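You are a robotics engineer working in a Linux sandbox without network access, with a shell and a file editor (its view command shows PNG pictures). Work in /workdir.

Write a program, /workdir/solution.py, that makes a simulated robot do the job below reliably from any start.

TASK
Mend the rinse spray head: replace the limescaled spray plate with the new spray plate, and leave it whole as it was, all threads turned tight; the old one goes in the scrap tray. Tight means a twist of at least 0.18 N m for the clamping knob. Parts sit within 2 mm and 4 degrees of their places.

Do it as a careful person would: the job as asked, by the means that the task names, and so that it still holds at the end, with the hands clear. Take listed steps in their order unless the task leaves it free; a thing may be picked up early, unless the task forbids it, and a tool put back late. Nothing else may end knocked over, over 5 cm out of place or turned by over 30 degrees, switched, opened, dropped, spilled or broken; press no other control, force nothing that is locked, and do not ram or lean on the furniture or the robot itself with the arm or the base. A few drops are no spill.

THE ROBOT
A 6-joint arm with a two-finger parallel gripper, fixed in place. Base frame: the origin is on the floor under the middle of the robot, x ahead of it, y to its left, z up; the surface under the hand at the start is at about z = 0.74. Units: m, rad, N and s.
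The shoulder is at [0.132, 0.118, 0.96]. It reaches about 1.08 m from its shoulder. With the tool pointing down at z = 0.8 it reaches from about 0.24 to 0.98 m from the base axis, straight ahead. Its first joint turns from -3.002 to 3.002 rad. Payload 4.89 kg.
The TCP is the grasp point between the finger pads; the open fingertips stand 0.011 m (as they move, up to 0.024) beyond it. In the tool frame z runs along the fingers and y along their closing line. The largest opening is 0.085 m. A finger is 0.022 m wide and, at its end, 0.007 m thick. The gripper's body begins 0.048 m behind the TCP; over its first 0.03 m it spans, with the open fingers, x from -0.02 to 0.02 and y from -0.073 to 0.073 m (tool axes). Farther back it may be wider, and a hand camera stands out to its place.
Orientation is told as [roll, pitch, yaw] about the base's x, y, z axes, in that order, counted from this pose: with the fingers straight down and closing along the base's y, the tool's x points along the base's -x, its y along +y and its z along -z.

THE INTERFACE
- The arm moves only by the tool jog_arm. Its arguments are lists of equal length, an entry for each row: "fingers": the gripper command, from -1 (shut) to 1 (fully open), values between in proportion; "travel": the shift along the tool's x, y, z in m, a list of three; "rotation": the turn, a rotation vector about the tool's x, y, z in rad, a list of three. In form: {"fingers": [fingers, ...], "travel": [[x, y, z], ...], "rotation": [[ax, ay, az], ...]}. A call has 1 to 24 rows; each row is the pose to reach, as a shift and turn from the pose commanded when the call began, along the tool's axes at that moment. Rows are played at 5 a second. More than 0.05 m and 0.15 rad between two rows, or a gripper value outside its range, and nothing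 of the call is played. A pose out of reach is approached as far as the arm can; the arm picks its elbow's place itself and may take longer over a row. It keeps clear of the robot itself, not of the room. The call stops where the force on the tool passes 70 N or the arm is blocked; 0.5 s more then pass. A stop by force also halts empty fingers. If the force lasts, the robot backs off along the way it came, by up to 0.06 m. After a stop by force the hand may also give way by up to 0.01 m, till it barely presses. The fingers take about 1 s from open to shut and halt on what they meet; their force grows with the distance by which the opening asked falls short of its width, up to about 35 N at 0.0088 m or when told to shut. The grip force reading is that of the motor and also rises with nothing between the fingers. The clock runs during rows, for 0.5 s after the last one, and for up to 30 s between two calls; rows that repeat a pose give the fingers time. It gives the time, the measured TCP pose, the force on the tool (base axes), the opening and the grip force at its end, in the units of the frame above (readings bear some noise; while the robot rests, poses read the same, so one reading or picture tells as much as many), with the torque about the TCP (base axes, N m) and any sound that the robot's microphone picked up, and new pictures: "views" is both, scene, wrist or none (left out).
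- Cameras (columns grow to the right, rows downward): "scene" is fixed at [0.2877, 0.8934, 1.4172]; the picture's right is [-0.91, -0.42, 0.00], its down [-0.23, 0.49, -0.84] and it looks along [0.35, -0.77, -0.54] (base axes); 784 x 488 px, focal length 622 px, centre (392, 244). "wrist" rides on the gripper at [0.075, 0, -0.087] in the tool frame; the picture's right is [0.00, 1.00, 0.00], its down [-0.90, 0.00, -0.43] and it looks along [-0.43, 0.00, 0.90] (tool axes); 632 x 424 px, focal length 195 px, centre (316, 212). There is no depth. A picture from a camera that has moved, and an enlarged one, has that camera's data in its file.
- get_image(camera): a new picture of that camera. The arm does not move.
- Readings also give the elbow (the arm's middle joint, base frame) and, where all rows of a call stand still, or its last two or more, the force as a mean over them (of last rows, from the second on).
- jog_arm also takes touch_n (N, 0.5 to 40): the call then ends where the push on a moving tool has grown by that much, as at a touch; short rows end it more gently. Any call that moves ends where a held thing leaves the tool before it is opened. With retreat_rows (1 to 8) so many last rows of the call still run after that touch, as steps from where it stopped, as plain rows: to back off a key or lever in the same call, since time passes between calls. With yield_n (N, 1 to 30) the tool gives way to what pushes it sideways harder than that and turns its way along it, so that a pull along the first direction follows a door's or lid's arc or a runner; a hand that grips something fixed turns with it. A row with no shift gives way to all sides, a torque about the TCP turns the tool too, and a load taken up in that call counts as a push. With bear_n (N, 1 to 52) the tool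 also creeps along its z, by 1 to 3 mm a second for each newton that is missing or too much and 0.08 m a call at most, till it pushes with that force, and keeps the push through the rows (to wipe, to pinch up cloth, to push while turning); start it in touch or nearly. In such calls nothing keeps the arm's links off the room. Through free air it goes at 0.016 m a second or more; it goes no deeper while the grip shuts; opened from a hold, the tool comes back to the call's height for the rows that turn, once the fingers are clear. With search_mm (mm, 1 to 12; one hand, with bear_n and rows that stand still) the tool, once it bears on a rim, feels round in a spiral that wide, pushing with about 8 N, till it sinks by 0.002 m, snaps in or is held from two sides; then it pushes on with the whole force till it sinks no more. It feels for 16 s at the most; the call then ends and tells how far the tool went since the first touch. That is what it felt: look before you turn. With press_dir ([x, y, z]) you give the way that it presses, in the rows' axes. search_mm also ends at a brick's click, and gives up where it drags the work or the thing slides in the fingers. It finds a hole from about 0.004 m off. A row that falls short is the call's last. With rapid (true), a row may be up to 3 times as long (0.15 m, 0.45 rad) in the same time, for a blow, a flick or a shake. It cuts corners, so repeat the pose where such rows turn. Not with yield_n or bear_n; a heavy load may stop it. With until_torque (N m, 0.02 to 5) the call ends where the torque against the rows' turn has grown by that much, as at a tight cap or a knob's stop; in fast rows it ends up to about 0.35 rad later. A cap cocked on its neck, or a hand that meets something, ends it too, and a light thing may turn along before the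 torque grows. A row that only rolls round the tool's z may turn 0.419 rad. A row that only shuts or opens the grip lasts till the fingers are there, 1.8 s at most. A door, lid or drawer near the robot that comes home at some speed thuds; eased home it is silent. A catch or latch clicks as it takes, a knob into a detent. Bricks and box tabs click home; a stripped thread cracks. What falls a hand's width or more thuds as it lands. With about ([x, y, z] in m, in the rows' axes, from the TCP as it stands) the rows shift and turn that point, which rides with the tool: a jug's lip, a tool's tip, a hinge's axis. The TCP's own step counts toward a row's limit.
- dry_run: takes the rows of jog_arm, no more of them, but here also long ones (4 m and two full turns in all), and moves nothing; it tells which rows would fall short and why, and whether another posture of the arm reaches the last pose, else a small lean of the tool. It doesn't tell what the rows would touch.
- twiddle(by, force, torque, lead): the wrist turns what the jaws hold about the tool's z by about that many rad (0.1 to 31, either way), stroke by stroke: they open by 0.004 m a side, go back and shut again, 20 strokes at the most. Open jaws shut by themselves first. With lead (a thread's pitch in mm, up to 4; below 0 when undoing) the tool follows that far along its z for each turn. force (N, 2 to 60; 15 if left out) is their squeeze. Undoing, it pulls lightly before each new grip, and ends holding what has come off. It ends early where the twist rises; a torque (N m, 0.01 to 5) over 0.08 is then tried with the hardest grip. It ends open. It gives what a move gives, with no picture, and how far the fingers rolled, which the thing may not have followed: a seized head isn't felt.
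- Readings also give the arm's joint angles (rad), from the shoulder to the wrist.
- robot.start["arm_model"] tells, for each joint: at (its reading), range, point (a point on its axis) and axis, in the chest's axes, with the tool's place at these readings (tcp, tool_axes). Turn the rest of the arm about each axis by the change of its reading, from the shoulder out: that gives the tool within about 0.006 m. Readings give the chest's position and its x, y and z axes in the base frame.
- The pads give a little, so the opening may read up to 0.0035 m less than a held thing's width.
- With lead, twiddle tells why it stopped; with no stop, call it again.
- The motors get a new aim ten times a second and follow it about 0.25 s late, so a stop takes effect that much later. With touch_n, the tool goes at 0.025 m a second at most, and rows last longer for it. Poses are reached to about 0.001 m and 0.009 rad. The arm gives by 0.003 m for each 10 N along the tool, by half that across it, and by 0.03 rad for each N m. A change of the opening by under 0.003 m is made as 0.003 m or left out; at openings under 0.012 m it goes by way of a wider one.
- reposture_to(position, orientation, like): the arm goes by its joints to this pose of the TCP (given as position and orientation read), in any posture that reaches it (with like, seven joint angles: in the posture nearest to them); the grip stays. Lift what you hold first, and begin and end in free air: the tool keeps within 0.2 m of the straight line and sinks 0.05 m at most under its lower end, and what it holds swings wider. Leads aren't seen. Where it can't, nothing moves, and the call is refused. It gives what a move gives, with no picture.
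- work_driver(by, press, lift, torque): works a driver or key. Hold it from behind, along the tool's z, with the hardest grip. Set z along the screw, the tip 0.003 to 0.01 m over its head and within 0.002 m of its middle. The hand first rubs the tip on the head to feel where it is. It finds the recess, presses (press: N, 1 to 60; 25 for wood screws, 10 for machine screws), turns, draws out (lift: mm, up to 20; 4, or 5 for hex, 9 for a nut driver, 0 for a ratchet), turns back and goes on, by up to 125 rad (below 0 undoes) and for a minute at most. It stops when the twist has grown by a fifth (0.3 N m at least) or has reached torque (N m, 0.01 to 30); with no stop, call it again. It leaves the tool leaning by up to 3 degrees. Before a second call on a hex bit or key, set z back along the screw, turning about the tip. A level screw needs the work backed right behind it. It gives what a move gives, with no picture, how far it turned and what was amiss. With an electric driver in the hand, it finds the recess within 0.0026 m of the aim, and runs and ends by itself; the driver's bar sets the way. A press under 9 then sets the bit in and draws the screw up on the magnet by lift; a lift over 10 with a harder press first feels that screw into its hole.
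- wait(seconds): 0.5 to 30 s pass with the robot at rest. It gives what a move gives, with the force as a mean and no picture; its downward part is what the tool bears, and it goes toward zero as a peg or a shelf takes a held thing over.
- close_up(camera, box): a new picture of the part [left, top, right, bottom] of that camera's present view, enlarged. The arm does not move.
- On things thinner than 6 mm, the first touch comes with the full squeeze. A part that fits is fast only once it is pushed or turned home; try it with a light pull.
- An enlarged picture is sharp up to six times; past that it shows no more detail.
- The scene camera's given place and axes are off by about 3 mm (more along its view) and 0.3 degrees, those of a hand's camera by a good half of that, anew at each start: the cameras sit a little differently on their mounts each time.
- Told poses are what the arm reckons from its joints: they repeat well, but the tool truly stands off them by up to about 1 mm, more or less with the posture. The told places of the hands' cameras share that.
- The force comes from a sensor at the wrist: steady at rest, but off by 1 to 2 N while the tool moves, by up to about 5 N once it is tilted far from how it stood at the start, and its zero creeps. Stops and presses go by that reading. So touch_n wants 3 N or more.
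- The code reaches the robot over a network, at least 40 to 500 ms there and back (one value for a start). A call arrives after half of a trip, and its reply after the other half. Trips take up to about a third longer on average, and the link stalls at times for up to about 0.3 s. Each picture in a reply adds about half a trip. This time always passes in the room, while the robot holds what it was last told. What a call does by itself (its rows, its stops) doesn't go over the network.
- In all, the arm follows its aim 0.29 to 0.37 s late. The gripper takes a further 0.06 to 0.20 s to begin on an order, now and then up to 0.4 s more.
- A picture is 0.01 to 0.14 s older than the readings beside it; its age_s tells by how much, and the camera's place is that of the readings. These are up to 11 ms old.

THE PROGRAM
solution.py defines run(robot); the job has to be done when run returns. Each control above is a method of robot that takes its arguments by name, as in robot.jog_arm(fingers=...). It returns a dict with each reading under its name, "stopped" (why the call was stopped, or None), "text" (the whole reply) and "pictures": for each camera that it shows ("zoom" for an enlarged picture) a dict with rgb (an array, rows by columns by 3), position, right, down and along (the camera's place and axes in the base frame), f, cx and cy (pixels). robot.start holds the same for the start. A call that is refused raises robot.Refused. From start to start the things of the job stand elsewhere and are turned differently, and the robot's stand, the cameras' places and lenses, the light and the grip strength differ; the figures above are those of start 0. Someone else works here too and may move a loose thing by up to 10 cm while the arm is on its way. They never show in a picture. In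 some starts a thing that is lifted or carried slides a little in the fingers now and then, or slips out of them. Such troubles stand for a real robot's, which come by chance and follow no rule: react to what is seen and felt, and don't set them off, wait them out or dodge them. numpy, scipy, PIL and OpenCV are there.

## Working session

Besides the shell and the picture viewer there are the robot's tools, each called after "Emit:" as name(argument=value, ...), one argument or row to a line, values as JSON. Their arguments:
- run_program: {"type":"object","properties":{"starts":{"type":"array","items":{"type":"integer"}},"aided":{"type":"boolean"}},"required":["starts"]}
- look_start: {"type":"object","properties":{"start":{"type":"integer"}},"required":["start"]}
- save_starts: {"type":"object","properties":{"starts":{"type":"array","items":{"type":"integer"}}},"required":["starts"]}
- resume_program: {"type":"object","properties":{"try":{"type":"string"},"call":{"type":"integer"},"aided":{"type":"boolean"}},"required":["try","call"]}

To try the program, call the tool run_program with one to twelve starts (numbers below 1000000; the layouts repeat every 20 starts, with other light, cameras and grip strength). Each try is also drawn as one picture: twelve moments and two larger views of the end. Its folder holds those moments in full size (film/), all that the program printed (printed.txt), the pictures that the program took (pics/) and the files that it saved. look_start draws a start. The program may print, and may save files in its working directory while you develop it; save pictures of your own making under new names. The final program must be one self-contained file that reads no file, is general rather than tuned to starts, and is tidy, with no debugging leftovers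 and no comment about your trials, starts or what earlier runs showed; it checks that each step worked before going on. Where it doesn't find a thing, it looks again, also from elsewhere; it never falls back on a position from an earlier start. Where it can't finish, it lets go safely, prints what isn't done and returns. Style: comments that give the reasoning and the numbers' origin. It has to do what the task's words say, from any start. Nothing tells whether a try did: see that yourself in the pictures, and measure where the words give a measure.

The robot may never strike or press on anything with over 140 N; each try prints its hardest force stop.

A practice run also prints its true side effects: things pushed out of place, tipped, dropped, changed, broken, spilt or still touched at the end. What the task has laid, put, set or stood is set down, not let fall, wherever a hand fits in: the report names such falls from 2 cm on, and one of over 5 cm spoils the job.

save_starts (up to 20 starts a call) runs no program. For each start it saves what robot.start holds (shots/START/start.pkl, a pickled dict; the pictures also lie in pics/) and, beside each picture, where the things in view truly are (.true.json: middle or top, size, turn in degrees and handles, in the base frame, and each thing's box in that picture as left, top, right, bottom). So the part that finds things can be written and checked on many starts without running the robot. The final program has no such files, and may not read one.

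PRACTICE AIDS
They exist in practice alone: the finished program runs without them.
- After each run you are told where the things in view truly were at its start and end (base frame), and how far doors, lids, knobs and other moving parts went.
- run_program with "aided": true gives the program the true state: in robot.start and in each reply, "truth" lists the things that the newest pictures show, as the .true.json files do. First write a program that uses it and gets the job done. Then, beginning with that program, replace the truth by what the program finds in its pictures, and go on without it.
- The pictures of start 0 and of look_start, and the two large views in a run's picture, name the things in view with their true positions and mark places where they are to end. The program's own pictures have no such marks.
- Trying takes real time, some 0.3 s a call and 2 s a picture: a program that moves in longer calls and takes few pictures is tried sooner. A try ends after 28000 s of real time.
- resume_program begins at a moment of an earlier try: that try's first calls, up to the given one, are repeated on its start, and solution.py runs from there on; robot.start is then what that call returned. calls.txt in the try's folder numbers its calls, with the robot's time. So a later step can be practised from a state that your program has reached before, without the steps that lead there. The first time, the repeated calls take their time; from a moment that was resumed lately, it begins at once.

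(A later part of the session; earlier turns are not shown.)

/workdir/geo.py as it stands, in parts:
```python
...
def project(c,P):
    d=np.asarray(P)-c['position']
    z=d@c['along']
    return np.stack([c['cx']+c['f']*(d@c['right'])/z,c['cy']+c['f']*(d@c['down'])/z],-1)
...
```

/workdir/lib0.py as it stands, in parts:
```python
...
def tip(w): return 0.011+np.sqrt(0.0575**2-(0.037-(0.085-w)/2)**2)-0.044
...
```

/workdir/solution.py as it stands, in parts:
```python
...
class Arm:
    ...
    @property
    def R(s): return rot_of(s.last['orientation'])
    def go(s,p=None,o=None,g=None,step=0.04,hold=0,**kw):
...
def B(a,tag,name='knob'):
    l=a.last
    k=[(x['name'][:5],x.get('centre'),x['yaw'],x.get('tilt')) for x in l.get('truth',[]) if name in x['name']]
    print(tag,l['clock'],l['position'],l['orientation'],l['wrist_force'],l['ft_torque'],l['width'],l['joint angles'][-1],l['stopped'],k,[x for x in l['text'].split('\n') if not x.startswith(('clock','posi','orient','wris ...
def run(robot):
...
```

View /workdir/my/m.png

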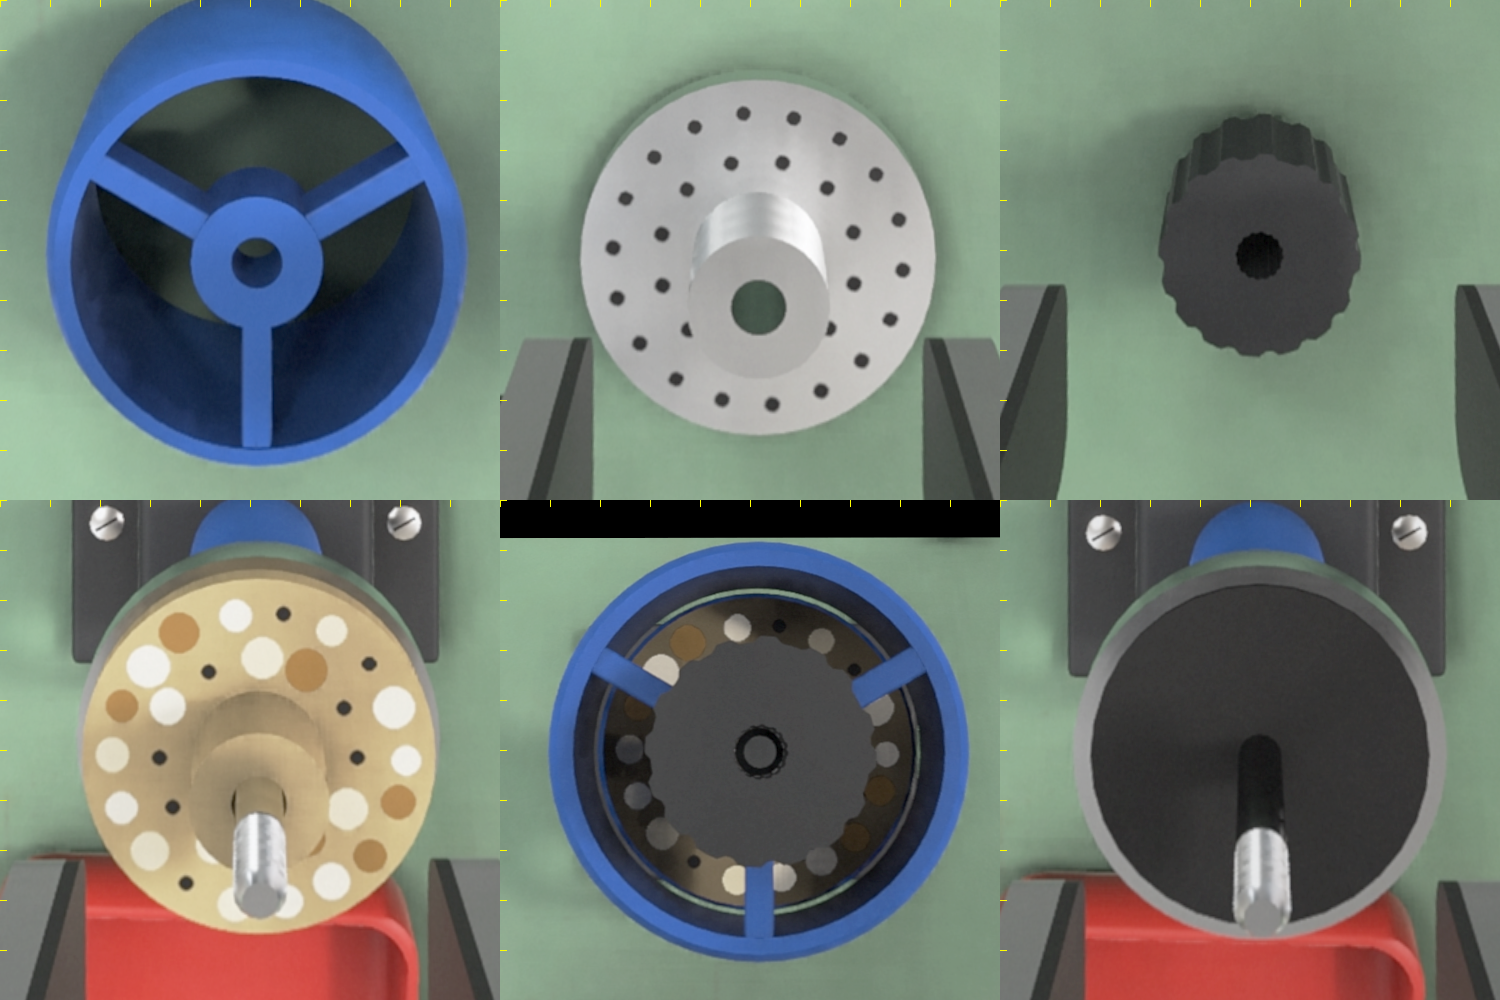

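```bash
cd /workdir; mkdir -p src; cat > src/a_head.py <<'EOF'
"""Mend the rinse spray head: fit the new spray plate and scrap the limescaled one.

The head stands upright with a stud on its axis. Plate, guard and knob sit on
the stud in that order (steps 2 to 4 of the leaflet). The program takes off
knob and guard, parks them on the table, lays the old plate in the tray, and
builds the head up again with the new plate.

Lengths are in metres, angles in radians. A part's own frame has its origin in
the middle of its underside and z along its bore.
"""
from collections import namedtuple

import cv2
import numpy as np
from scipy import ndimage
from scipy.optimize import least_squares
from scipy.spatial.transform import Rotation

UP = np.array([0.0, 0.0, 1.0])
NOMINAL_TABLE = 0.74        # from the task; only a first guess, the height is measured

EOF
cat > src/b_vision.py <<'EOF'

# ---------------------------------------------------------------- geometry

def turn(vector):
    return Rotation.from_rotvec(vector).as_matrix()


def wrap(angle, period=2 * np.pi):
    return (angle + period / 2) % period - period / 2


def circle(radius, z, count=48, centre=(0.0, 0.0)):
    """Points of a level circle and their outward directions."""
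    angle = np.arange(count) * 2 * np.pi / count
    outward = np.stack([np.cos(angle), np.sin(angle), np.zeros(count)], axis=1)
    return outward * radius + [centre[0], centre[1], z], outward


def solid(profile, count=48):
    """Points on a solid of revolution, given as (radius, height) pairs."""
    return np.vstack([circle(radius, z, count)[0] for radius, z in profile])


class Pose(namedtuple("Pose", "origin axes")):
    @staticmethod
    def upright(origin, spin=0.0):
        return Pose(np.array(origin, float), turn(UP * spin))

    def place(self, points):
        return np.asarray(points) @ self.axes.T + self.origin

    def local(self, points):
        return (np.asarray(points) - self.origin) @ self.axes

    def carry(self, other):
        return Pose(self.place(other.origin), self.axes @ other.axes)

    def relative(self, other):
        return Pose(self.local(other.origin), self.axes.T @ other.axes)

    @property
    def spin(self):
        return np.arctan2(self.axes[1, 0], self.axes[0, 0])

    @property
    def tilt(self):
        return np.arccos(np.clip(self.axes[2, 2], -1, 1))


# ---------------------------------------------------------------- pictures

class View:
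    """A picture with its camera. `mount` corrects the camera's told place and axes."""

    def __init__(self, picture, mount=np.zeros(6), hidden=()):
        self.rgb = np.asarray(picture["rgb"], np.float32)
        self.told = Pose(np.array(picture["position"], float),
                         np.array([picture["right"], picture["down"], picture["along"]], float).T)
        self.f = picture["f"]
        self.centre = np.array([picture["cx"], picture["cy"]], float)
        self.size = np.array(self.rgb.shape[1::-1])
        self.hidden = list(hidden)      # convex bodies that stand in the way, as point sets
        self.channels = {}
        self.remount(mount)

    def remount(self, mount):
        self.camera = self.told.carry(Pose(mount[:3], turn(mount[3:])))

    def project(self, points):
        seen = self.camera.local(points)
        return self.centre + self.f * seen[..., :2] / np.maximum(seen[..., 2:], 1e-3)

    def pixels_per_metre(self, point):
        return self.f / self.camera.local(point)[2]

    def channel(self, name):
        """A measure of colour. Ratios keep it alike under any light; the added
        constants keep the grain of dark areas from passing for colour."""
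        if name not in self.channels:
            r, g, b = cv2.split(cv2.GaussianBlur(self.rgb, (0, 0), 0.8))
            self.channels[name] = {
                "green": lambda: (g - np.maximum(r, b)) / (g + 20),
                "blue": lambda: (b - np.maximum(r, g)) / (b + 20),
                "red": lambda: (r - np.maximum(g, b)) / (r + 20),
                "tan": lambda: (np.minimum(r, 1.2 * g) - b) / (r + 20),
                "light": lambda: np.log(np.maximum(np.maximum(r, g), b) + 12),
                "lit blue": lambda: np.log(np.maximum(b - (r + g) / 2, 0) + 25),
            }[name]().astype(np.float32)
        return self.channels[name]

    @staticmethod
    def sample(image, pixels):
        """Values between pixels; a pixel's middle lies half a step inside its corner."""
        return ndimage.map_coordinates(image, [pixels[..., 1] - 0.5, pixels[..., 0] - 0.5],
                                       order=1, mode="nearest")

    def shows(self, pixels, bodies=()):
        """Which pixels lie in the picture and behind none of the hiding bodies."""
        free = np.ones(self.rgb.shape[:2], np.uint8)
        for body in [*self.hidden, *bodies]:
            outline = np.clip(self.project(body), -2e4, 2e4).astype(np.int32)
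            cv2.fillConvexPoly(free, cv2.convexHull(outline), 0)
        inside = np.all((pixels >= 2) & (pixels < self.size - 2), axis=-1)
        index = np.clip(pixels, 0, self.size - 1).astype(int)
        return inside & (free[index[..., 1], index[..., 0]] > 0)


# ---------------------------------------------------------------- the parts

# An edge of a part: `channel` rises (sign +1) or falls (-1) along `outward`; sign 0 takes
# either. `behind` lists the part's own bodies that may hide it. Of a silhouette only the
# points on the outline count.
Edge = namedtuple("Edge", "points outward channel sign behind silhouette", defaults=((), False))

# `width` is where the fingers take the part and `tips` how high over its underside they end.
# `period` is the turn after which its pattern repeats (None: no pattern is used).
Part = namedtuple("Part", "name colour radius height width tips period body edges")


def silhouette(profile, channel, sign):
    rings = [circle(radius, z, 72) for radius, z in profile]
    return Edge(np.vstack([ring[0] for ring in rings]), np.vstack([ring[1] for ring in rings]),
                channel, sign, (), True)


def spoke_edges():
    points, outward = [], []
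    for spoke in range(3):
        axes = turn(UP * spoke * 2 * np.pi / 3)
        for side in (-1, 1):
            for radius in np.linspace(0.012, 0.024, 7):
                points.append(axes @ [radius, side * 0.002, 0.026])
                outward.append(axes @ [0, side, 0])
    return Edge(np.array(points), np.array(outward), "lit blue", -1)


def jet_edges():
    """The plate's jets: 18 on an outer and 12 on an inner ring, both starting on its x axis."""
    centres = np.vstack([circle(0.0201, 0.004, 18)[0], circle(0.0137, 0.004, 12)[0]])
    jets = [circle(0.001, 0.004, 4, centre) for centre in centres]
    return Edge(np.vstack([jet[0] for jet in jets]), np.vstack([jet[1] for jet in jets]),
                "light", 1, (PLATE_HUB,))


# All sizes were measured in rectified close-ups of the parts.
KNOB_PROFILE = [(0.0137, 0.0), (0.0137, 0.017)]
GUARD_PROFILE = [(0.0283, 0.0), (0.0293, 0.002), (0.0293, 0.024), (0.0283, 0.026)]
PLATE_DISC = solid([(0.0245, 0.0), (0.0245, 0.004)])
PLATE_HUB = solid([(0.0097, 0.004), (0.0097, 0.0165)])

KNOB = Part("clamping knob", "dark", 0.014, 0.017, 0.028, 0.004, None, solid(KNOB_PROFILE), [
    silhouette(KNOB_PROFILE, "light", 1),
    Edge(*circle(0.0032, 0.017, 24), "light", 1)])
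GUARD = Part("spray guard", "blue", 0.0295, 0.026, 0.059, 0.007, 2 * np.pi / 3, solid(GUARD_PROFILE), [
    silhouette(GUARD_PROFILE, "blue", -1),
    Edge(*circle(0.026, 0.026, 72), "lit blue", 1),
    Edge(*circle(0.009, 0.026, 24), "lit blue", -1),
    Edge(*circle(0.0035, 0.026, 16), "lit blue", 1),
    spoke_edges()])
NEW_PLATE = Part("new spray plate", "steel", 0.0245, 0.016, 0.018, 0.0062, np.pi / 3,
                 np.vstack([PLATE_DISC, PLATE_HUB]), [
    Edge(*circle(0.0245, 0.004, 60), "light", 0, (PLATE_HUB,)),
    Edge(*circle(0.0035, 0.016, 20), "light", 0),
    jet_edges()])
OLD_PLATE = NEW_PLATE._replace(name="limescaled spray plate", colour="tan", period=None, edges=[
    Edge(*circle(0.0245, 0.004, 60), "tan", -1, (PLATE_HUB,)),
    Edge(*circle(0.0035, 0.016, 20), "light", 0)])

# Heights over the table of the parts' undersides on the assembled head, and of the stud's tip.
SEAT = {OLD_PLATE.name: 0.115, NEW_PLATE.name: 0.115, GUARD.name: 0.113, KNOB.name: 0.139}
STUD_TIP = 0.151


# ---------------------------------------------------------------- fitting a part to a picture

FAINTEST_EDGE = {"light": 0.10, "lit blue": 0.10, "blue": 0.08, "tan": 0.05}   # step over 0.6 mm


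def visible_edges(view, part, pose):
    """For each edge of the part: its visible points, their pixels and outward directions there."""
    for edge in part.edges:
        world = pose.place(edge.points)
        pixels = view.project(world)
        along = np.cross(UP, edge.outward) @ pose.axes.T
        tangent = view.project(world + 1e-4 * along) - pixels
        normal = tangent[:, ::-1] * [1, -1] / np.maximum(np.hypot(*tangent.T), 1e-9)[:, None]
        away = view.project(world + 1e-4 * edge.outward @ pose.axes.T) - pixels
        normal *= np.sign(np.sum(normal * away, axis=1))[:, None]
        keep = view.shows(pixels, [pose.place(body) for body in edge.behind])
        if edge.silhouette:
            outline = cv2.convexHull(pixels.astype(np.float32), returnPoints=False)
            keep &= np.isin(np.arange(len(pixels)), outline)
        if keep.any():
            yield edge, edge.points[keep], pixels[keep], normal[keep]


def edge_strength(view, edge, pixels, normal, half_step):
    image = view.channel(edge.channel)
    step = view.sample(image, pixels + normal * half_step) - view.sample(image, pixels - normal * half_step)
    return (step * edge.sign if edge.sign else np.abs(step)) / FAINTEST_EDGE[edge.channel]


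def align(view, part, pose, reach, spins=(0.0,)):
    """Slide the part level by up to `reach`, and turn it by each of `spins`, to where the
    picture shows most of its edges. This brings it near enough for `refine`."""
    pitch = 0.0007      # under the jets' radius, so that no match is stepped over
    span = np.arange(-reach, reach + 1e-6, pitch)
    shifts = np.stack([*np.meshgrid(span, span), np.zeros((len(span),) * 2)], axis=-1).reshape(-1, 3)
    half_step = max(1.0, 0.0006 * view.pixels_per_metre(pose.origin))
    best = (-np.inf, pose)
    for spin in spins:
        turned = Pose(pose.origin, pose.axes @ turn(UP * spin))
        score = np.zeros(len(shifts))
        for edge, points, _, normal in visible_edges(view, part, turned):
            pixels = view.project(turned.place(points) + shifts[:, None])
            score += np.clip(edge_strength(view, edge, pixels, normal, half_step) / 3, -0.5, 1).sum(axis=1)
        if score.max() > best[0]:
            best = (score.max(), Pose(pose.origin + shifts[score.argmax()], turned.axes))
    return best[1]


def match_edges(view, part, pose, reach):
    """Pair each visible edge point with the strongest step within `reach` across the edge."""
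    scale = view.pixels_per_metre(pose.origin)
    offsets = np.linspace(-1, 1, 25) * max(reach * scale, 2.0)
    half_step = max(1.0, 0.0003 * scale)
    matches, expected = [], 0
    for edge, points, pixels, normal in visible_edges(view, part, pose):
        line = pixels + offsets[:, None, None] * normal
        strength = edge_strength(view, edge, line, normal, half_step)
        peak = strength.argmax(axis=0)
        found = (strength.max(axis=0) > 1) & (peak > 0) & (peak < len(offsets) - 1)
        weight = np.maximum(strength - 0.7 * strength.max(axis=0), 1e-9)
        weight *= np.abs(offsets[:, None] - offsets[peak]) <= 2 * half_step
        shift = offsets @ weight / weight.sum(axis=0)
        matches.append((points[found], (pixels + shift[:, None] * normal)[found], normal[found]))
        expected += len(points)
    if not matches:
        return np.zeros((0, 3)), np.zeros((0, 2)), np.zeros((0, 2)), 0
    return (*(np.vstack(column) for column in zip(*matches)), expected)


def refine(views, part, pose, slack, frame=np.eye(3), mount_slack=None):
    """Least-squares fit of a part's edges in one or more views.

    `slack` tells how far the pose may be off: shifts along and turns about the axes of
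    `frame`. With `mount_slack` the camera's mount is fitted too. Returns the pose, the
    share of the edge points that the views confirm, and the mount.
    """
    slack = np.concatenate([slack, [] if mount_slack is None else mount_slack])
    noise = 0.00015     # scatter of single edge points

    def apply(x):
        x = x * slack
        if mount_slack is not None:
            for view in views:
                view.remount(x[6:])
        return Pose(pose.origin + frame @ x[:3], turn(frame @ x[3:6]) @ pose.axes)

    def misses(x, matches):
        moved = apply(x)
        return np.concatenate([
            np.sum((view.project(moved.place(points)) - pixels) * normal, axis=1)
            / view.pixels_per_metre(pose.origin)
            for view, (points, pixels, normal, _) in zip(views, matches)])

    def cost(x, matches):
        error = misses(x, matches) / noise
        return np.concatenate([np.sign(error) * np.sqrt(2 * np.log1p(error ** 2 / 2)), x])

    x = np.zeros(len(slack))
    for reach in (0.002, 0.0014, 0.001, 0.0007, 0.0007):
        matches = [match_edges(view, part, apply(x), reach) for view in views]
        x = least_squares(cost, x, args=(matches,), max_nfev=20).x
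    confirmed = np.sum(np.abs(misses(x, matches)) < 0.00045)
    expected = max(sum(match[3] for match in matches), 20)
    return apply(x), confirmed / expected, (x * slack)[6:]


STANDING = np.array([0.005, 0.005, 0.0003, 0.002, 0.002, 0.3])     # upright, at a known height
LOOSE = np.array([0.005, 0.005, 0.01, 0.1, 0.1, 0.3])              # height and tilt unknown


def fit(view, part, guess, reach, slack=STANDING):
    """The pose of a part that lies within `reach` of `guess`, and the share of edges confirmed."""
    spins = np.arange(0, part.period, np.radians(4)) if part.period else (0.0,)
    outline = part._replace(edges=part.edges[:2])
    pose = align(view, part, align(view, outline, guess, reach), 0.0014, spins)
    return refine([view], part, pose, slack)[:2]
EOF
cat > dev.py <<'EOF'
import json, glob, numpy as np, cv2, time
from PIL import Image
exec(''.join(open(f).read() for f in sorted(glob.glob('/workdir/src/*.py'))))
def load(f):
    c=json.load(open(f.replace('.png','.json'))); c['rgb']=np.array(Image.open(f).convert('RGB')); return c
def draw(view,part,pose,label=''):
    im=(255*(view.rgb/255)**0.8).astype(np.uint8).copy()
    for e,pts,px,n in visible_edges(view,part,pose):
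        for p in px: cv2.circle(im,(int(p[0]*16-8),int(p[1]*16-8)),20,(255,0,255),-1,cv2.LINE_AA,4)
    for b in view.hidden:
        cv2.polylines(im,[cv2.convexHull(np.clip(view.project(b),-2e4,2e4).astype(np.int32))],True,(255,255,0),1)
    cv2.putText(im,label,(4,14),0,0.5,(255,255,0),1,cv2.LINE_AA)
    return im
def sheet(ims,cols,out='/workdir/my/m.png',sc=1.0):
    ims=[cv2.resize(i,None,fx=sc,fy=sc,interpolation=cv2.INTER_AREA) for i in ims]
    h=max(i.shape[0] for i in ims); w=max(i.shape[1] for i in ims)
    W=np.zeros((h*((len(ims)+cols-1)//cols),w*cols,3),np.uint8)
    for k,i in enumerate(ims): W[k//cols*h:k//cols*h+i.shape[0],k%cols*w:k%cols*w+i.shape[1]]=i
    Image.fromarray(W).save(out)
np.set_printoptions(precision=4,suppress=True,linewidth=200)
EOF
cat > t1.py <<'EOF'
from dev import *
d='runs/005_start0/pics/'
L=[(d+'045_zoom.png',GUARD,(0.6,0.15,0.74)),(d+'073_zoom.png',NEW_PLATE,(0.511,0.362,0.74)),(d+'027_zoom.png',KNOB,(0.49,0.169,0.74)),(d+'049_zoom.png',OLD_PLATE,(0.595,0.305,0.855)),('runs/002_start0/pics/011_zoom.png',GUARD,(0.595,0.305,0.853)),('runs/002_start0/pics/009_zoom.png',GUARD,(0.595,0.305,0.853)),(d+'032_zoom.png',GUARD,(0.595,0.305,0.853)),(d+'064_zoom.png',OLD_PLATE,(0.743,0.289,0.744)),(d+'081_zoom.png',NEW_PLATE,(0.596,0.305,0.904))]
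ims=[]
for f,part,c in L:
    v=View(load(f)); t=time.time()
    pose,q=fit(v,part,Pose.upright(np.array(c)+[0.003,-0.004,0]),0.008)
    p2,q2,_=refine([v],part,pose,LOOSE)
    print(f[-12:],part.name,(pose.origin-c)*1000,np.degrees(pose.spin).round(1),round(q,2),'| loose',(p2.origin-c)*1000,np.degrees(p2.tilt).round(1),round(q2,2),round(time.time()-t,2))
    ims.append(draw(v,part,p2))
sheet(ims,3,sc=0.85)
EOF
python3 t1.py
```

```text
045_zoom.png spray guard [1.8309 1.0015 0.1229] -0.0 0.71 | loose [-0.5179  0.9969  2.7753] 0.6 0.77 0.41
073_zoom.png new spray plate [0.2869 1.098  1.6019] 45.6 1.0 | loose [0.1399 1.1013 1.8746] 0.2 1.0 0.15
027_zoom.png clamping knob [ 1.0217  1.3502 -0.0463] 1.6 0.7 | loose [ 2.9747  1.2636 -1.5809] 4.0 0.77 0.21
049_zoom.png limescaled spray plate [0.2857 1.2369 1.4915] -0.3 0.64 | loose [-13.5422   2.6651  20.5315] 12.9 0.22 0.21
011_zoom.png spray guard [ 0.2756  1.2509 -0.2663] 0.2 0.44 | loose [ 0.1739  0.5142 -0.1291] 1.9 0.44 0.28
009_zoom.png spray guard [ 1.1263  1.1749 -0.512 ] 0.0 0.43 | loose [ 1.9216  1.2774 -1.0764] 1.3 0.47 0.3
032_zoom.png spray guard [ 1.1841  1.2331 -0.2271] 0.3 0.65 | loose [ 1.9215  1.373  -0.6728] 1.3 0.7 0.3
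064_zoom.png limescaled spray plate [-1.532   2.0125  0.9829] -0.2 0.52 | loose [-1.5256 -1.7182  7.1198] 1.5 0.88 0.19
081_zoom.png new spray plate [0.265  1.4656 1.6259] 53.0 0.54 | loose [-0.3031  1.4913  2.4621] 0.2 0.55 0.17
```

View /workdir/my/m.png

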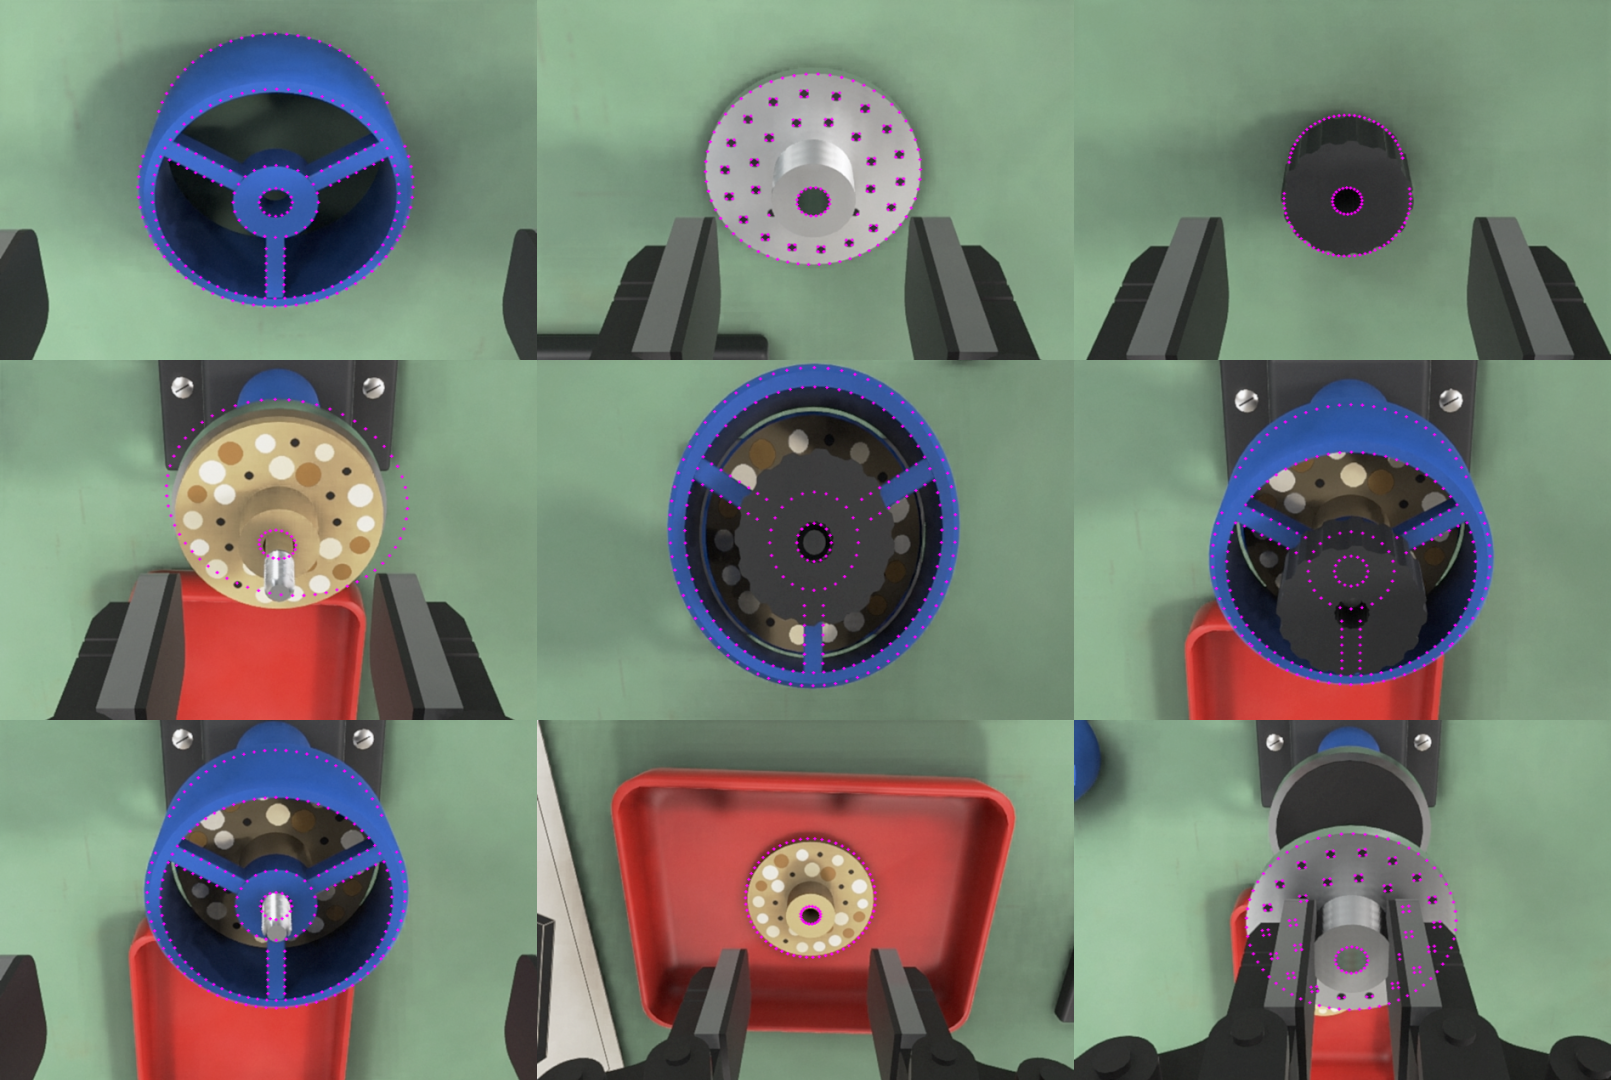

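```bash
cd /workdir; df -h . | tail -1; cat > src/d_hand.py <<'EOF'

# ---------------------------------------------------------------- the arm

FINGERS_DOWN = np.diag([-1.0, 1.0, -1.0])   # the tool's axes at orientation [0, 0, 0]
FULL_OPENING = 0.085
WRIST_LIMIT = 2.8       # of the last joint's 3.05 rad, the rest is margin


def tip_length(opening):
    """How far the fingertips stand beyond the TCP. Each finger swings on a 57.5 mm link,
    which gives the stated 11 mm when open and 24 mm when shut."""
    return np.sqrt(0.0575 ** 2 - (opening / 2 - 0.0055) ** 2) - 0.033


def box(x, y, z):
    return np.array([[a, b, c] for a in x for b in y for c in z])


def finger_bodies(opening):
    """Convex bodies round each finger's pad, back and links, in the tool's frame."""
    half, tip = opening / 2, tip_length(opening)
    for side in (-1, 1):
        yield box((-0.012, 0.012), (side * (half - 0.0012), side * (half + 0.008)), (tip - 0.04, tip + 0.0005))
        yield box((-0.009, 0.009), (side * half, side * (half + 0.016)), (tip - 0.04, tip - 0.002))
        yield np.vstack([box((-0.016, 0.016), (side * half, side * (half + 0.03)), (tip - 0.034,)),
                         box((-0.021, 0.021), (side * 0.005, side * 0.075), (-0.06,))])
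    yield box((-0.04, 0.036), (-0.045, 0.045), (-0.075, -0.055))


class Hand:
    """The gripper and its camera, moved in the base frame."""

    def __init__(self, robot):
        self.robot = robot
        self.now = robot.start
        self.opening = FULL_OPENING         # as commanded
        self.mount = np.zeros(6)            # correction of the hand camera
        self.lens = View(robot.start["pictures"]["wrist"])
        self.lens_on_tool = self.pose.relative(self.lens.told)
        self.first_axis = np.array(robot.start["arm_model"]["point"][0])[:2]

    @property
    def pose(self):
        axes = Rotation.from_euler("xyz", self.now["orientation"]).as_matrix() @ FINGERS_DOWN
        return Pose(np.array(self.now["position"]), axes)

    @property
    def position(self):
        return np.array(self.now["position"])

    @property
    def width(self):
        return self.now["width"]

    @property
    def wrist(self):
        return self.now["joint angles"][-1]

    def mid_yaw(self, point):
        """The yaw that puts the last joint in mid-range over a point. It equals the first
        joint's angle: the point's bearing, less what the wrist's 134 mm side offset takes."""
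        x, y = np.asarray(point)[:2] - self.first_axis
        return np.arctan2(y, x) - np.arcsin(min(1.0, 0.134 / np.hypot(x, y)))

    @property
    def yaw(self):
        """The tool's yaw, unwrapped so that a turn between two yaws stays in the joint's range."""
        rough = self.now["joint angles"][0] - self.wrist
        closing = self.pose.axes[:, 1]
        return rough + wrap(np.arctan2(-closing[0], closing[1]) - rough)

    @staticmethod
    def attitude(yaw, lean=0.0):
        """Tool axes for a yaw and a lean about the closing line (positive lifts the camera)."""
        return turn(UP * yaw) @ turn([0, lean, 0]) @ FINGERS_DOWN

    @property
    def lean(self):
        along = turn(-UP * self.yaw) @ self.pose.axes[:, 2]
        return np.arctan2(-along[0], -along[2])

    def jog(self, travel, rotation, **options):
        fingers = 2 * self.opening / FULL_OPENING - 1
        self.now = self.robot.jog_arm(fingers=[fingers] * len(travel), travel=np.asarray(travel).tolist(),
                                      rotation=np.asarray(rotation).tolist(), **options)
        return self.now["stopped"]

    def move(self, to=None, yaw=None, lean=0.0, speed=0.2, **options):
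        """Go straight to a pose; returns why the arm stopped short, or None."""
        to = self.position if to is None else np.array(to, float)
        yaw = self.yaw if yaw is None else yaw
        while True:
            start, yaw0, lean0 = self.pose, self.yaw, self.lean
            error = Rotation.from_matrix(self.attitude(yaw0, lean0).T @ start.axes).as_rotvec()
            rows = int(max(1, np.ceil(np.linalg.norm(to - start.origin) / (speed * 0.2)),
                           np.ceil((np.hypot(yaw - yaw0, lean - lean0) + np.linalg.norm(error)) / 0.135)))
            # 22 rows at most keep a call's turn under half a circle, where rotation vectors flip.
            shares = np.arange(1, min(rows, 22) + 1) / rows
            axes = [self.attitude(yaw0 + s * (yaw - yaw0), lean0 + s * (lean - lean0)) @ turn(error * (1 - s))
                    for s in shares]
            stopped = self.jog(np.outer(shares, start.local(to)),
                               Rotation.from_matrix(start.axes.T @ np.array(axes)).as_rotvec(), **options)
            if stopped or rows <= 22:
                return stopped

    def move_exactly(self, to, yaw=None, lean=0.0, **options):
        """Poses are reached to about 1 mm; small further moves take out what is left."""
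        yaw = self.yaw if yaw is None else yaw
        for _ in range(4):
            stopped = self.move(to, yaw, lean, **options)
            askew = Rotation.from_matrix(self.attitude(yaw, lean).T @ self.pose.axes).magnitude()
            if stopped or (np.linalg.norm(self.position - to) < 0.00035 and askew < 0.006):
                break
        return stopped

    def shift(self, by, step=0.003, **options):
        """Go straight on from the commanded pose, keeping the tool's axes."""
        rows = int(np.clip(np.ceil(np.linalg.norm(by) / step), 1, 24))
        travel = np.outer(np.arange(1, rows + 1) / rows, np.asarray(by) @ self.pose.axes)
        return self.jog(travel, np.zeros((rows, 3)), **options)

    def roll(self, angle, step=0.41, **options):
        """Turn about the tool's z; positive is clockwise from above, which tightens."""
        rows = int(np.clip(np.ceil(abs(angle) / step), 1, 24))
        return self.jog(np.zeros((rows, 3)), np.outer(np.arange(1, rows + 1) / rows, UP * angle), **options)

    def set_opening(self, opening):
        self.opening = opening
        self.jog(np.zeros((2, 3)), np.zeros((2, 3)))

    def view(self, picture):
        pose = self.pose
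        return View(picture, self.mount, [pose.place(body) for body in finger_bodies(self.width)])

    def look(self):
        return self.view(self.robot.get_image(camera="wrist")["pictures"]["wrist"])

    def look_closely(self, points, margin=0.008):
        """A close-up that takes in the points and a margin round them."""
        self.lens.camera = self.pose.carry(self.lens_on_tool)
        pixels, size = self.lens.project(points), self.lens.size
        low, high = pixels.min(axis=0), pixels.max(axis=0)
        needed = high - low + 2 * margin * self.lens.pixels_per_metre(np.mean(points, axis=0))
        extent = size * np.clip(np.max(needed / size), 1 / 6, 1)    # sharp up to six times
        corner = np.clip((low + high - extent) / 2, 0, size - extent)
        frame = [int(value) for value in (*corner, *(corner + extent))]
        return self.view(self.robot.close_up(camera="wrist", box=frame)["pictures"]["zoom"])
EOF
cat > harness.py <<'EOF'

# ======== development harness (not part of the final program)
import pickle as _pk
class _Spy:
    def __init__(s,robot):
        s._r=robot; s.start=robot.start; s.Refused=robot.Refused; s.log=[]; s.last=robot.start; s.truth={}; s._t(robot.start); s.tag=''; s.n=0
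    def _t(s,r):
        for x in r.get('truth') or []:
            if 'centre' in x or x['name'] not in s.truth: s.truth[x['name']]=x
    def __getattr__(s,name):
        f=getattr(s._r,name)
        def g(**kw):
            r=f(**kw); s._t(r); s.n+=1
            if r.get('position') is not None: s.last=r
            e=dict(n=s.n,call=name,tag=s.tag,opt={k:v for k,v in kw.items() if k not in('travel','rotation','fingers')},
                   now={k:s.last.get(k) for k in('clock','position','orientation','wrist_force','ft_torque','width','grasp_force','joint angles')},
                   stopped=r.get('stopped'),text=r.get('text'),truth={k:dict(v) for k,v in s.truth.items() if any(w in k for w in('spray','knob','scrap'))},
                   pics={k:{a:b for a,b in v.items() if a!='rgb'} for k,v in (r.get('pictures') or {}).items()})
            if 'travel' in kw: e['last_row']=(kw['fingers'][-1],kw['travel'][-1],kw['rotation'][-1],len(kw['travel']))
            s.log.append(e)
            return r
        return g
_run=run
def run(robot):
    spy=_Spy(robot); globals()['SPY']=spy
    try: _run(spy)
    finally: _pk.dump(spy.log,open('log.pkl','wb'))
EOF
cat > aided.py <<'EOF'
def run(robot):
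    h=Hand(robot)
    def T(p):
        x=robot.truth[p.name]; return np.array(x['centre'])-UP*p.height/2
    def rep(tag,p=None):
        robot.tag=tag; l=h.now
        s=''
        if p: x=robot.truth[p.name]; s=f"{p.name[:8]} rel {np.round((T(p)-h.position)*1000,1)} yaw {x['yaw']} tilt {x.get('tilt')}"
        print(robot.n,tag,l['clock'],l['position'],l['orientation'],l['wrist_force'],l['ft_torque'][2],l['width'],l['grasp_force'],(l['stopped'] or '')[:90],s,[x for x in l['text'].split('\n') if not x.startswith(('clock','posi','orient','wrist','ft_','width','grasp','joint','elbow','chest','mean','stopped'))])
    H=T(GUARD); H[2]=0.74
    y0=h.mid_yaw(H)
    h.move([*h.position[:2],max(1.1,h.position[2])])
    for d in (-0.8,0.8):
        A=h.attitude(y0+d)
        h.move(H+UP*0.33-A[:,0]*0.075,y0+d); robot.tag='survey'; h.look()
        h.look_closely(GUARD.body+H+UP*0.113,0.02)
    h.opening=0
    h.move(H+UP*0.2,y0+2.2); h.shift(-UP*0.03,touch_n=4); rep('touch')
    h.shift(UP*0.015,step=0.02); h.opening=FULL_OPENING
    for j in (-2.2,-0.7,0.8,2.3):
        h.move(H+UP*0.185,y0-j); robot.tag='calib'; h.look_closely(GUARD.body+H+UP*0.113)
    h.opening=0.04
    h.move_exactly(H+UP*(0.143+tip_length(0.028)),y0-2.8); rep('at knob',KNOB)
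    for k in range(10):
        h.set_opening(0); rep('shut')
        if k==0:
            h.roll(-0.2); rep('r');h.roll(-0.2); rep('r'); h.roll(-0.8); rep('r')
        h.roll(-WRIST_LIMIT-h.wrist); rep('stroke',KNOB)
        if k>=5:
            st=h.shift(UP*0.004,step=0.001,touch_n=4); rep('pull',KNOB)
            if not st: break
        h.set_opening(0.038); z=h.position[2]; h.roll(WRIST_LIMIT-h.wrist)
        h.move_exactly(H+UP*(0.143+tip_length(0.028)+(k+1)*0.00089))
    def held(p,tag):
        robot.tag=tag; h.look_closely(p.body+T(p)); rep(tag,p)
    def carry(p,xy,yaw):
        z=h.position[2]+(0.74+0.162-T(p)[2])
        st=h.move([*h.position[:2],max(z,h.position[2])],speed=0.06); rep('lifted',p)
        if h.width<0.008: raise SystemError
        held(p,'held')
        st=h.move([*xy,h.position[2]],yaw,speed=0.1); rep('carried',p)
        if h.width<0.008: raise SystemError
    def put(p,z):
        h.move(h.position+UP*(z+0.012-T(p)[2]),speed=0.1); held(p,'held low')
        if h.width<0.008: raise SystemError
        h.shift(-UP*0.02,touch_n=4); rep('down',p)
        h.set_opening(min(FULL_OPENING,p.width+0.018)); h.move(h.position+UP*0.04); robot.tag='stands'; h.look_closely(p.body+T(p)); rep('stands',p)
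        h.move([*h.position[:2],0.935])
    def pick(p,yaw,onhead=False):
        h.opening=min(FULL_OPENING,p.width+0.022)
        h.move([*T(p)[:2],0.935],yaw); robot.tag='over'; h.look(); rep('over',p)
        if not onhead:
            h.look_closely(p.body+T(p),0.02)
            h.move(T(p)+UP*(p.height+0.04),touch_n=8); robot.tag='near'; h.look_closely(p.body+T(p)); rep('near',p)
        h.move_exactly(T(p)+UP*(p.tips+tip_length(p.width)),speed=0.1); h.set_opening(0); held(p,'gripped')
    def on(p,yaw):
        carry(p,H[:2],yaw); held(p,'held at stud')
        h.move_exactly(h.position+(H-T(p))*[1,1,0]); rep('aimed',p)
        h.shift(UP*(0.74+SEAT[p.name]-T(p)[2]-0.005),touch_n=4); rep('down',p)
    ty=np.radians(robot.truth[GUARD.name]['yaw']+90); F=turn(UP*ty)
    def spot(avoid):
        best=None
        for x in np.arange(-0.11,0.12,0.01):
            for y in np.arange(-0.17,0.18,0.01):
                q=H+F@[x,y,0]
                c=min([np.linalg.norm((q-a)[:2])-r for a,r in avoid]+[0.09])-0.1*np.hypot(x,y)
                if best is None or c>best[0]: best=(c,q)
        return best[1]
    def tray(): x=robot.truth['scrap tray']; return np.array(x.get('centre',x.get('top')))
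    def away(q): 
        d=(q-H); a=np.arctan2(d[1],d[0])+np.pi
        return h.mid_yaw(q)+np.clip(wrap(a+0.0-h.mid_yaw(q)),-2.7,2.7)
    try:
        q=spot([(H,0.05),(tray(),0.08),(T(NEW_PLATE),0.025)]); carry(KNOB,q[:2],away(q)); put(KNOB,0.74)
        pick(GUARD,y0,True); q=spot([(H,0.05),(tray(),0.08),(T(NEW_PLATE),0.025),(T(KNOB),0.015)]); carry(GUARD,q[:2],away(q)); put(GUARD,0.74)
        pick(OLD_PLATE,y0,True); carry(OLD_PLATE,tray()[:2],away(tray())); robot.tag='over tray'; h.look(); put(OLD_PLATE,0.744)
        yy=away(T(NEW_PLATE)); yy+=0.8*np.sign(y0-yy)
        pick(NEW_PLATE,yy); on(NEW_PLATE,y0); h.set_opening(0.036); h.move([*h.position[:2],0.935]); robot.tag='seated'; h.look_closely(NEW_PLATE.body+T(NEW_PLATE))
        pick(GUARD,away(T(GUARD))); on(GUARD,y0); h.set_opening(0.085); h.move([*h.position[:2],0.935]); robot.tag='seated'; h.look_closely(GUARD.body+T(GUARD))
        pick(KNOB,away(T(KNOB))); on(KNOB,y0+2.7)
        h.roll(5.4,step=0.34,bear_n=5); rep('start',KNOB)
        h.shift(UP*0.004,step=0.001,touch_n=4); rep('pull',KNOB)
        h.set_opening(0.04); h.move([*h.position[:2],1.0])
    except SystemError:
        print('LOST'); h.now=robot.wait(seconds=3); h.move([*h.position[:2],1.0]); robot.tag='lost'; h.look(); robot.get_image(camera='scene')
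        for p in (KNOB,GUARD,OLD_PLATE,NEW_PLATE): rep('lost',p)
EOF
cat src/*.py aided.py harness.py > solution.py
```

```text
/dev/vda        252G  1.5G   80G   2% /
```

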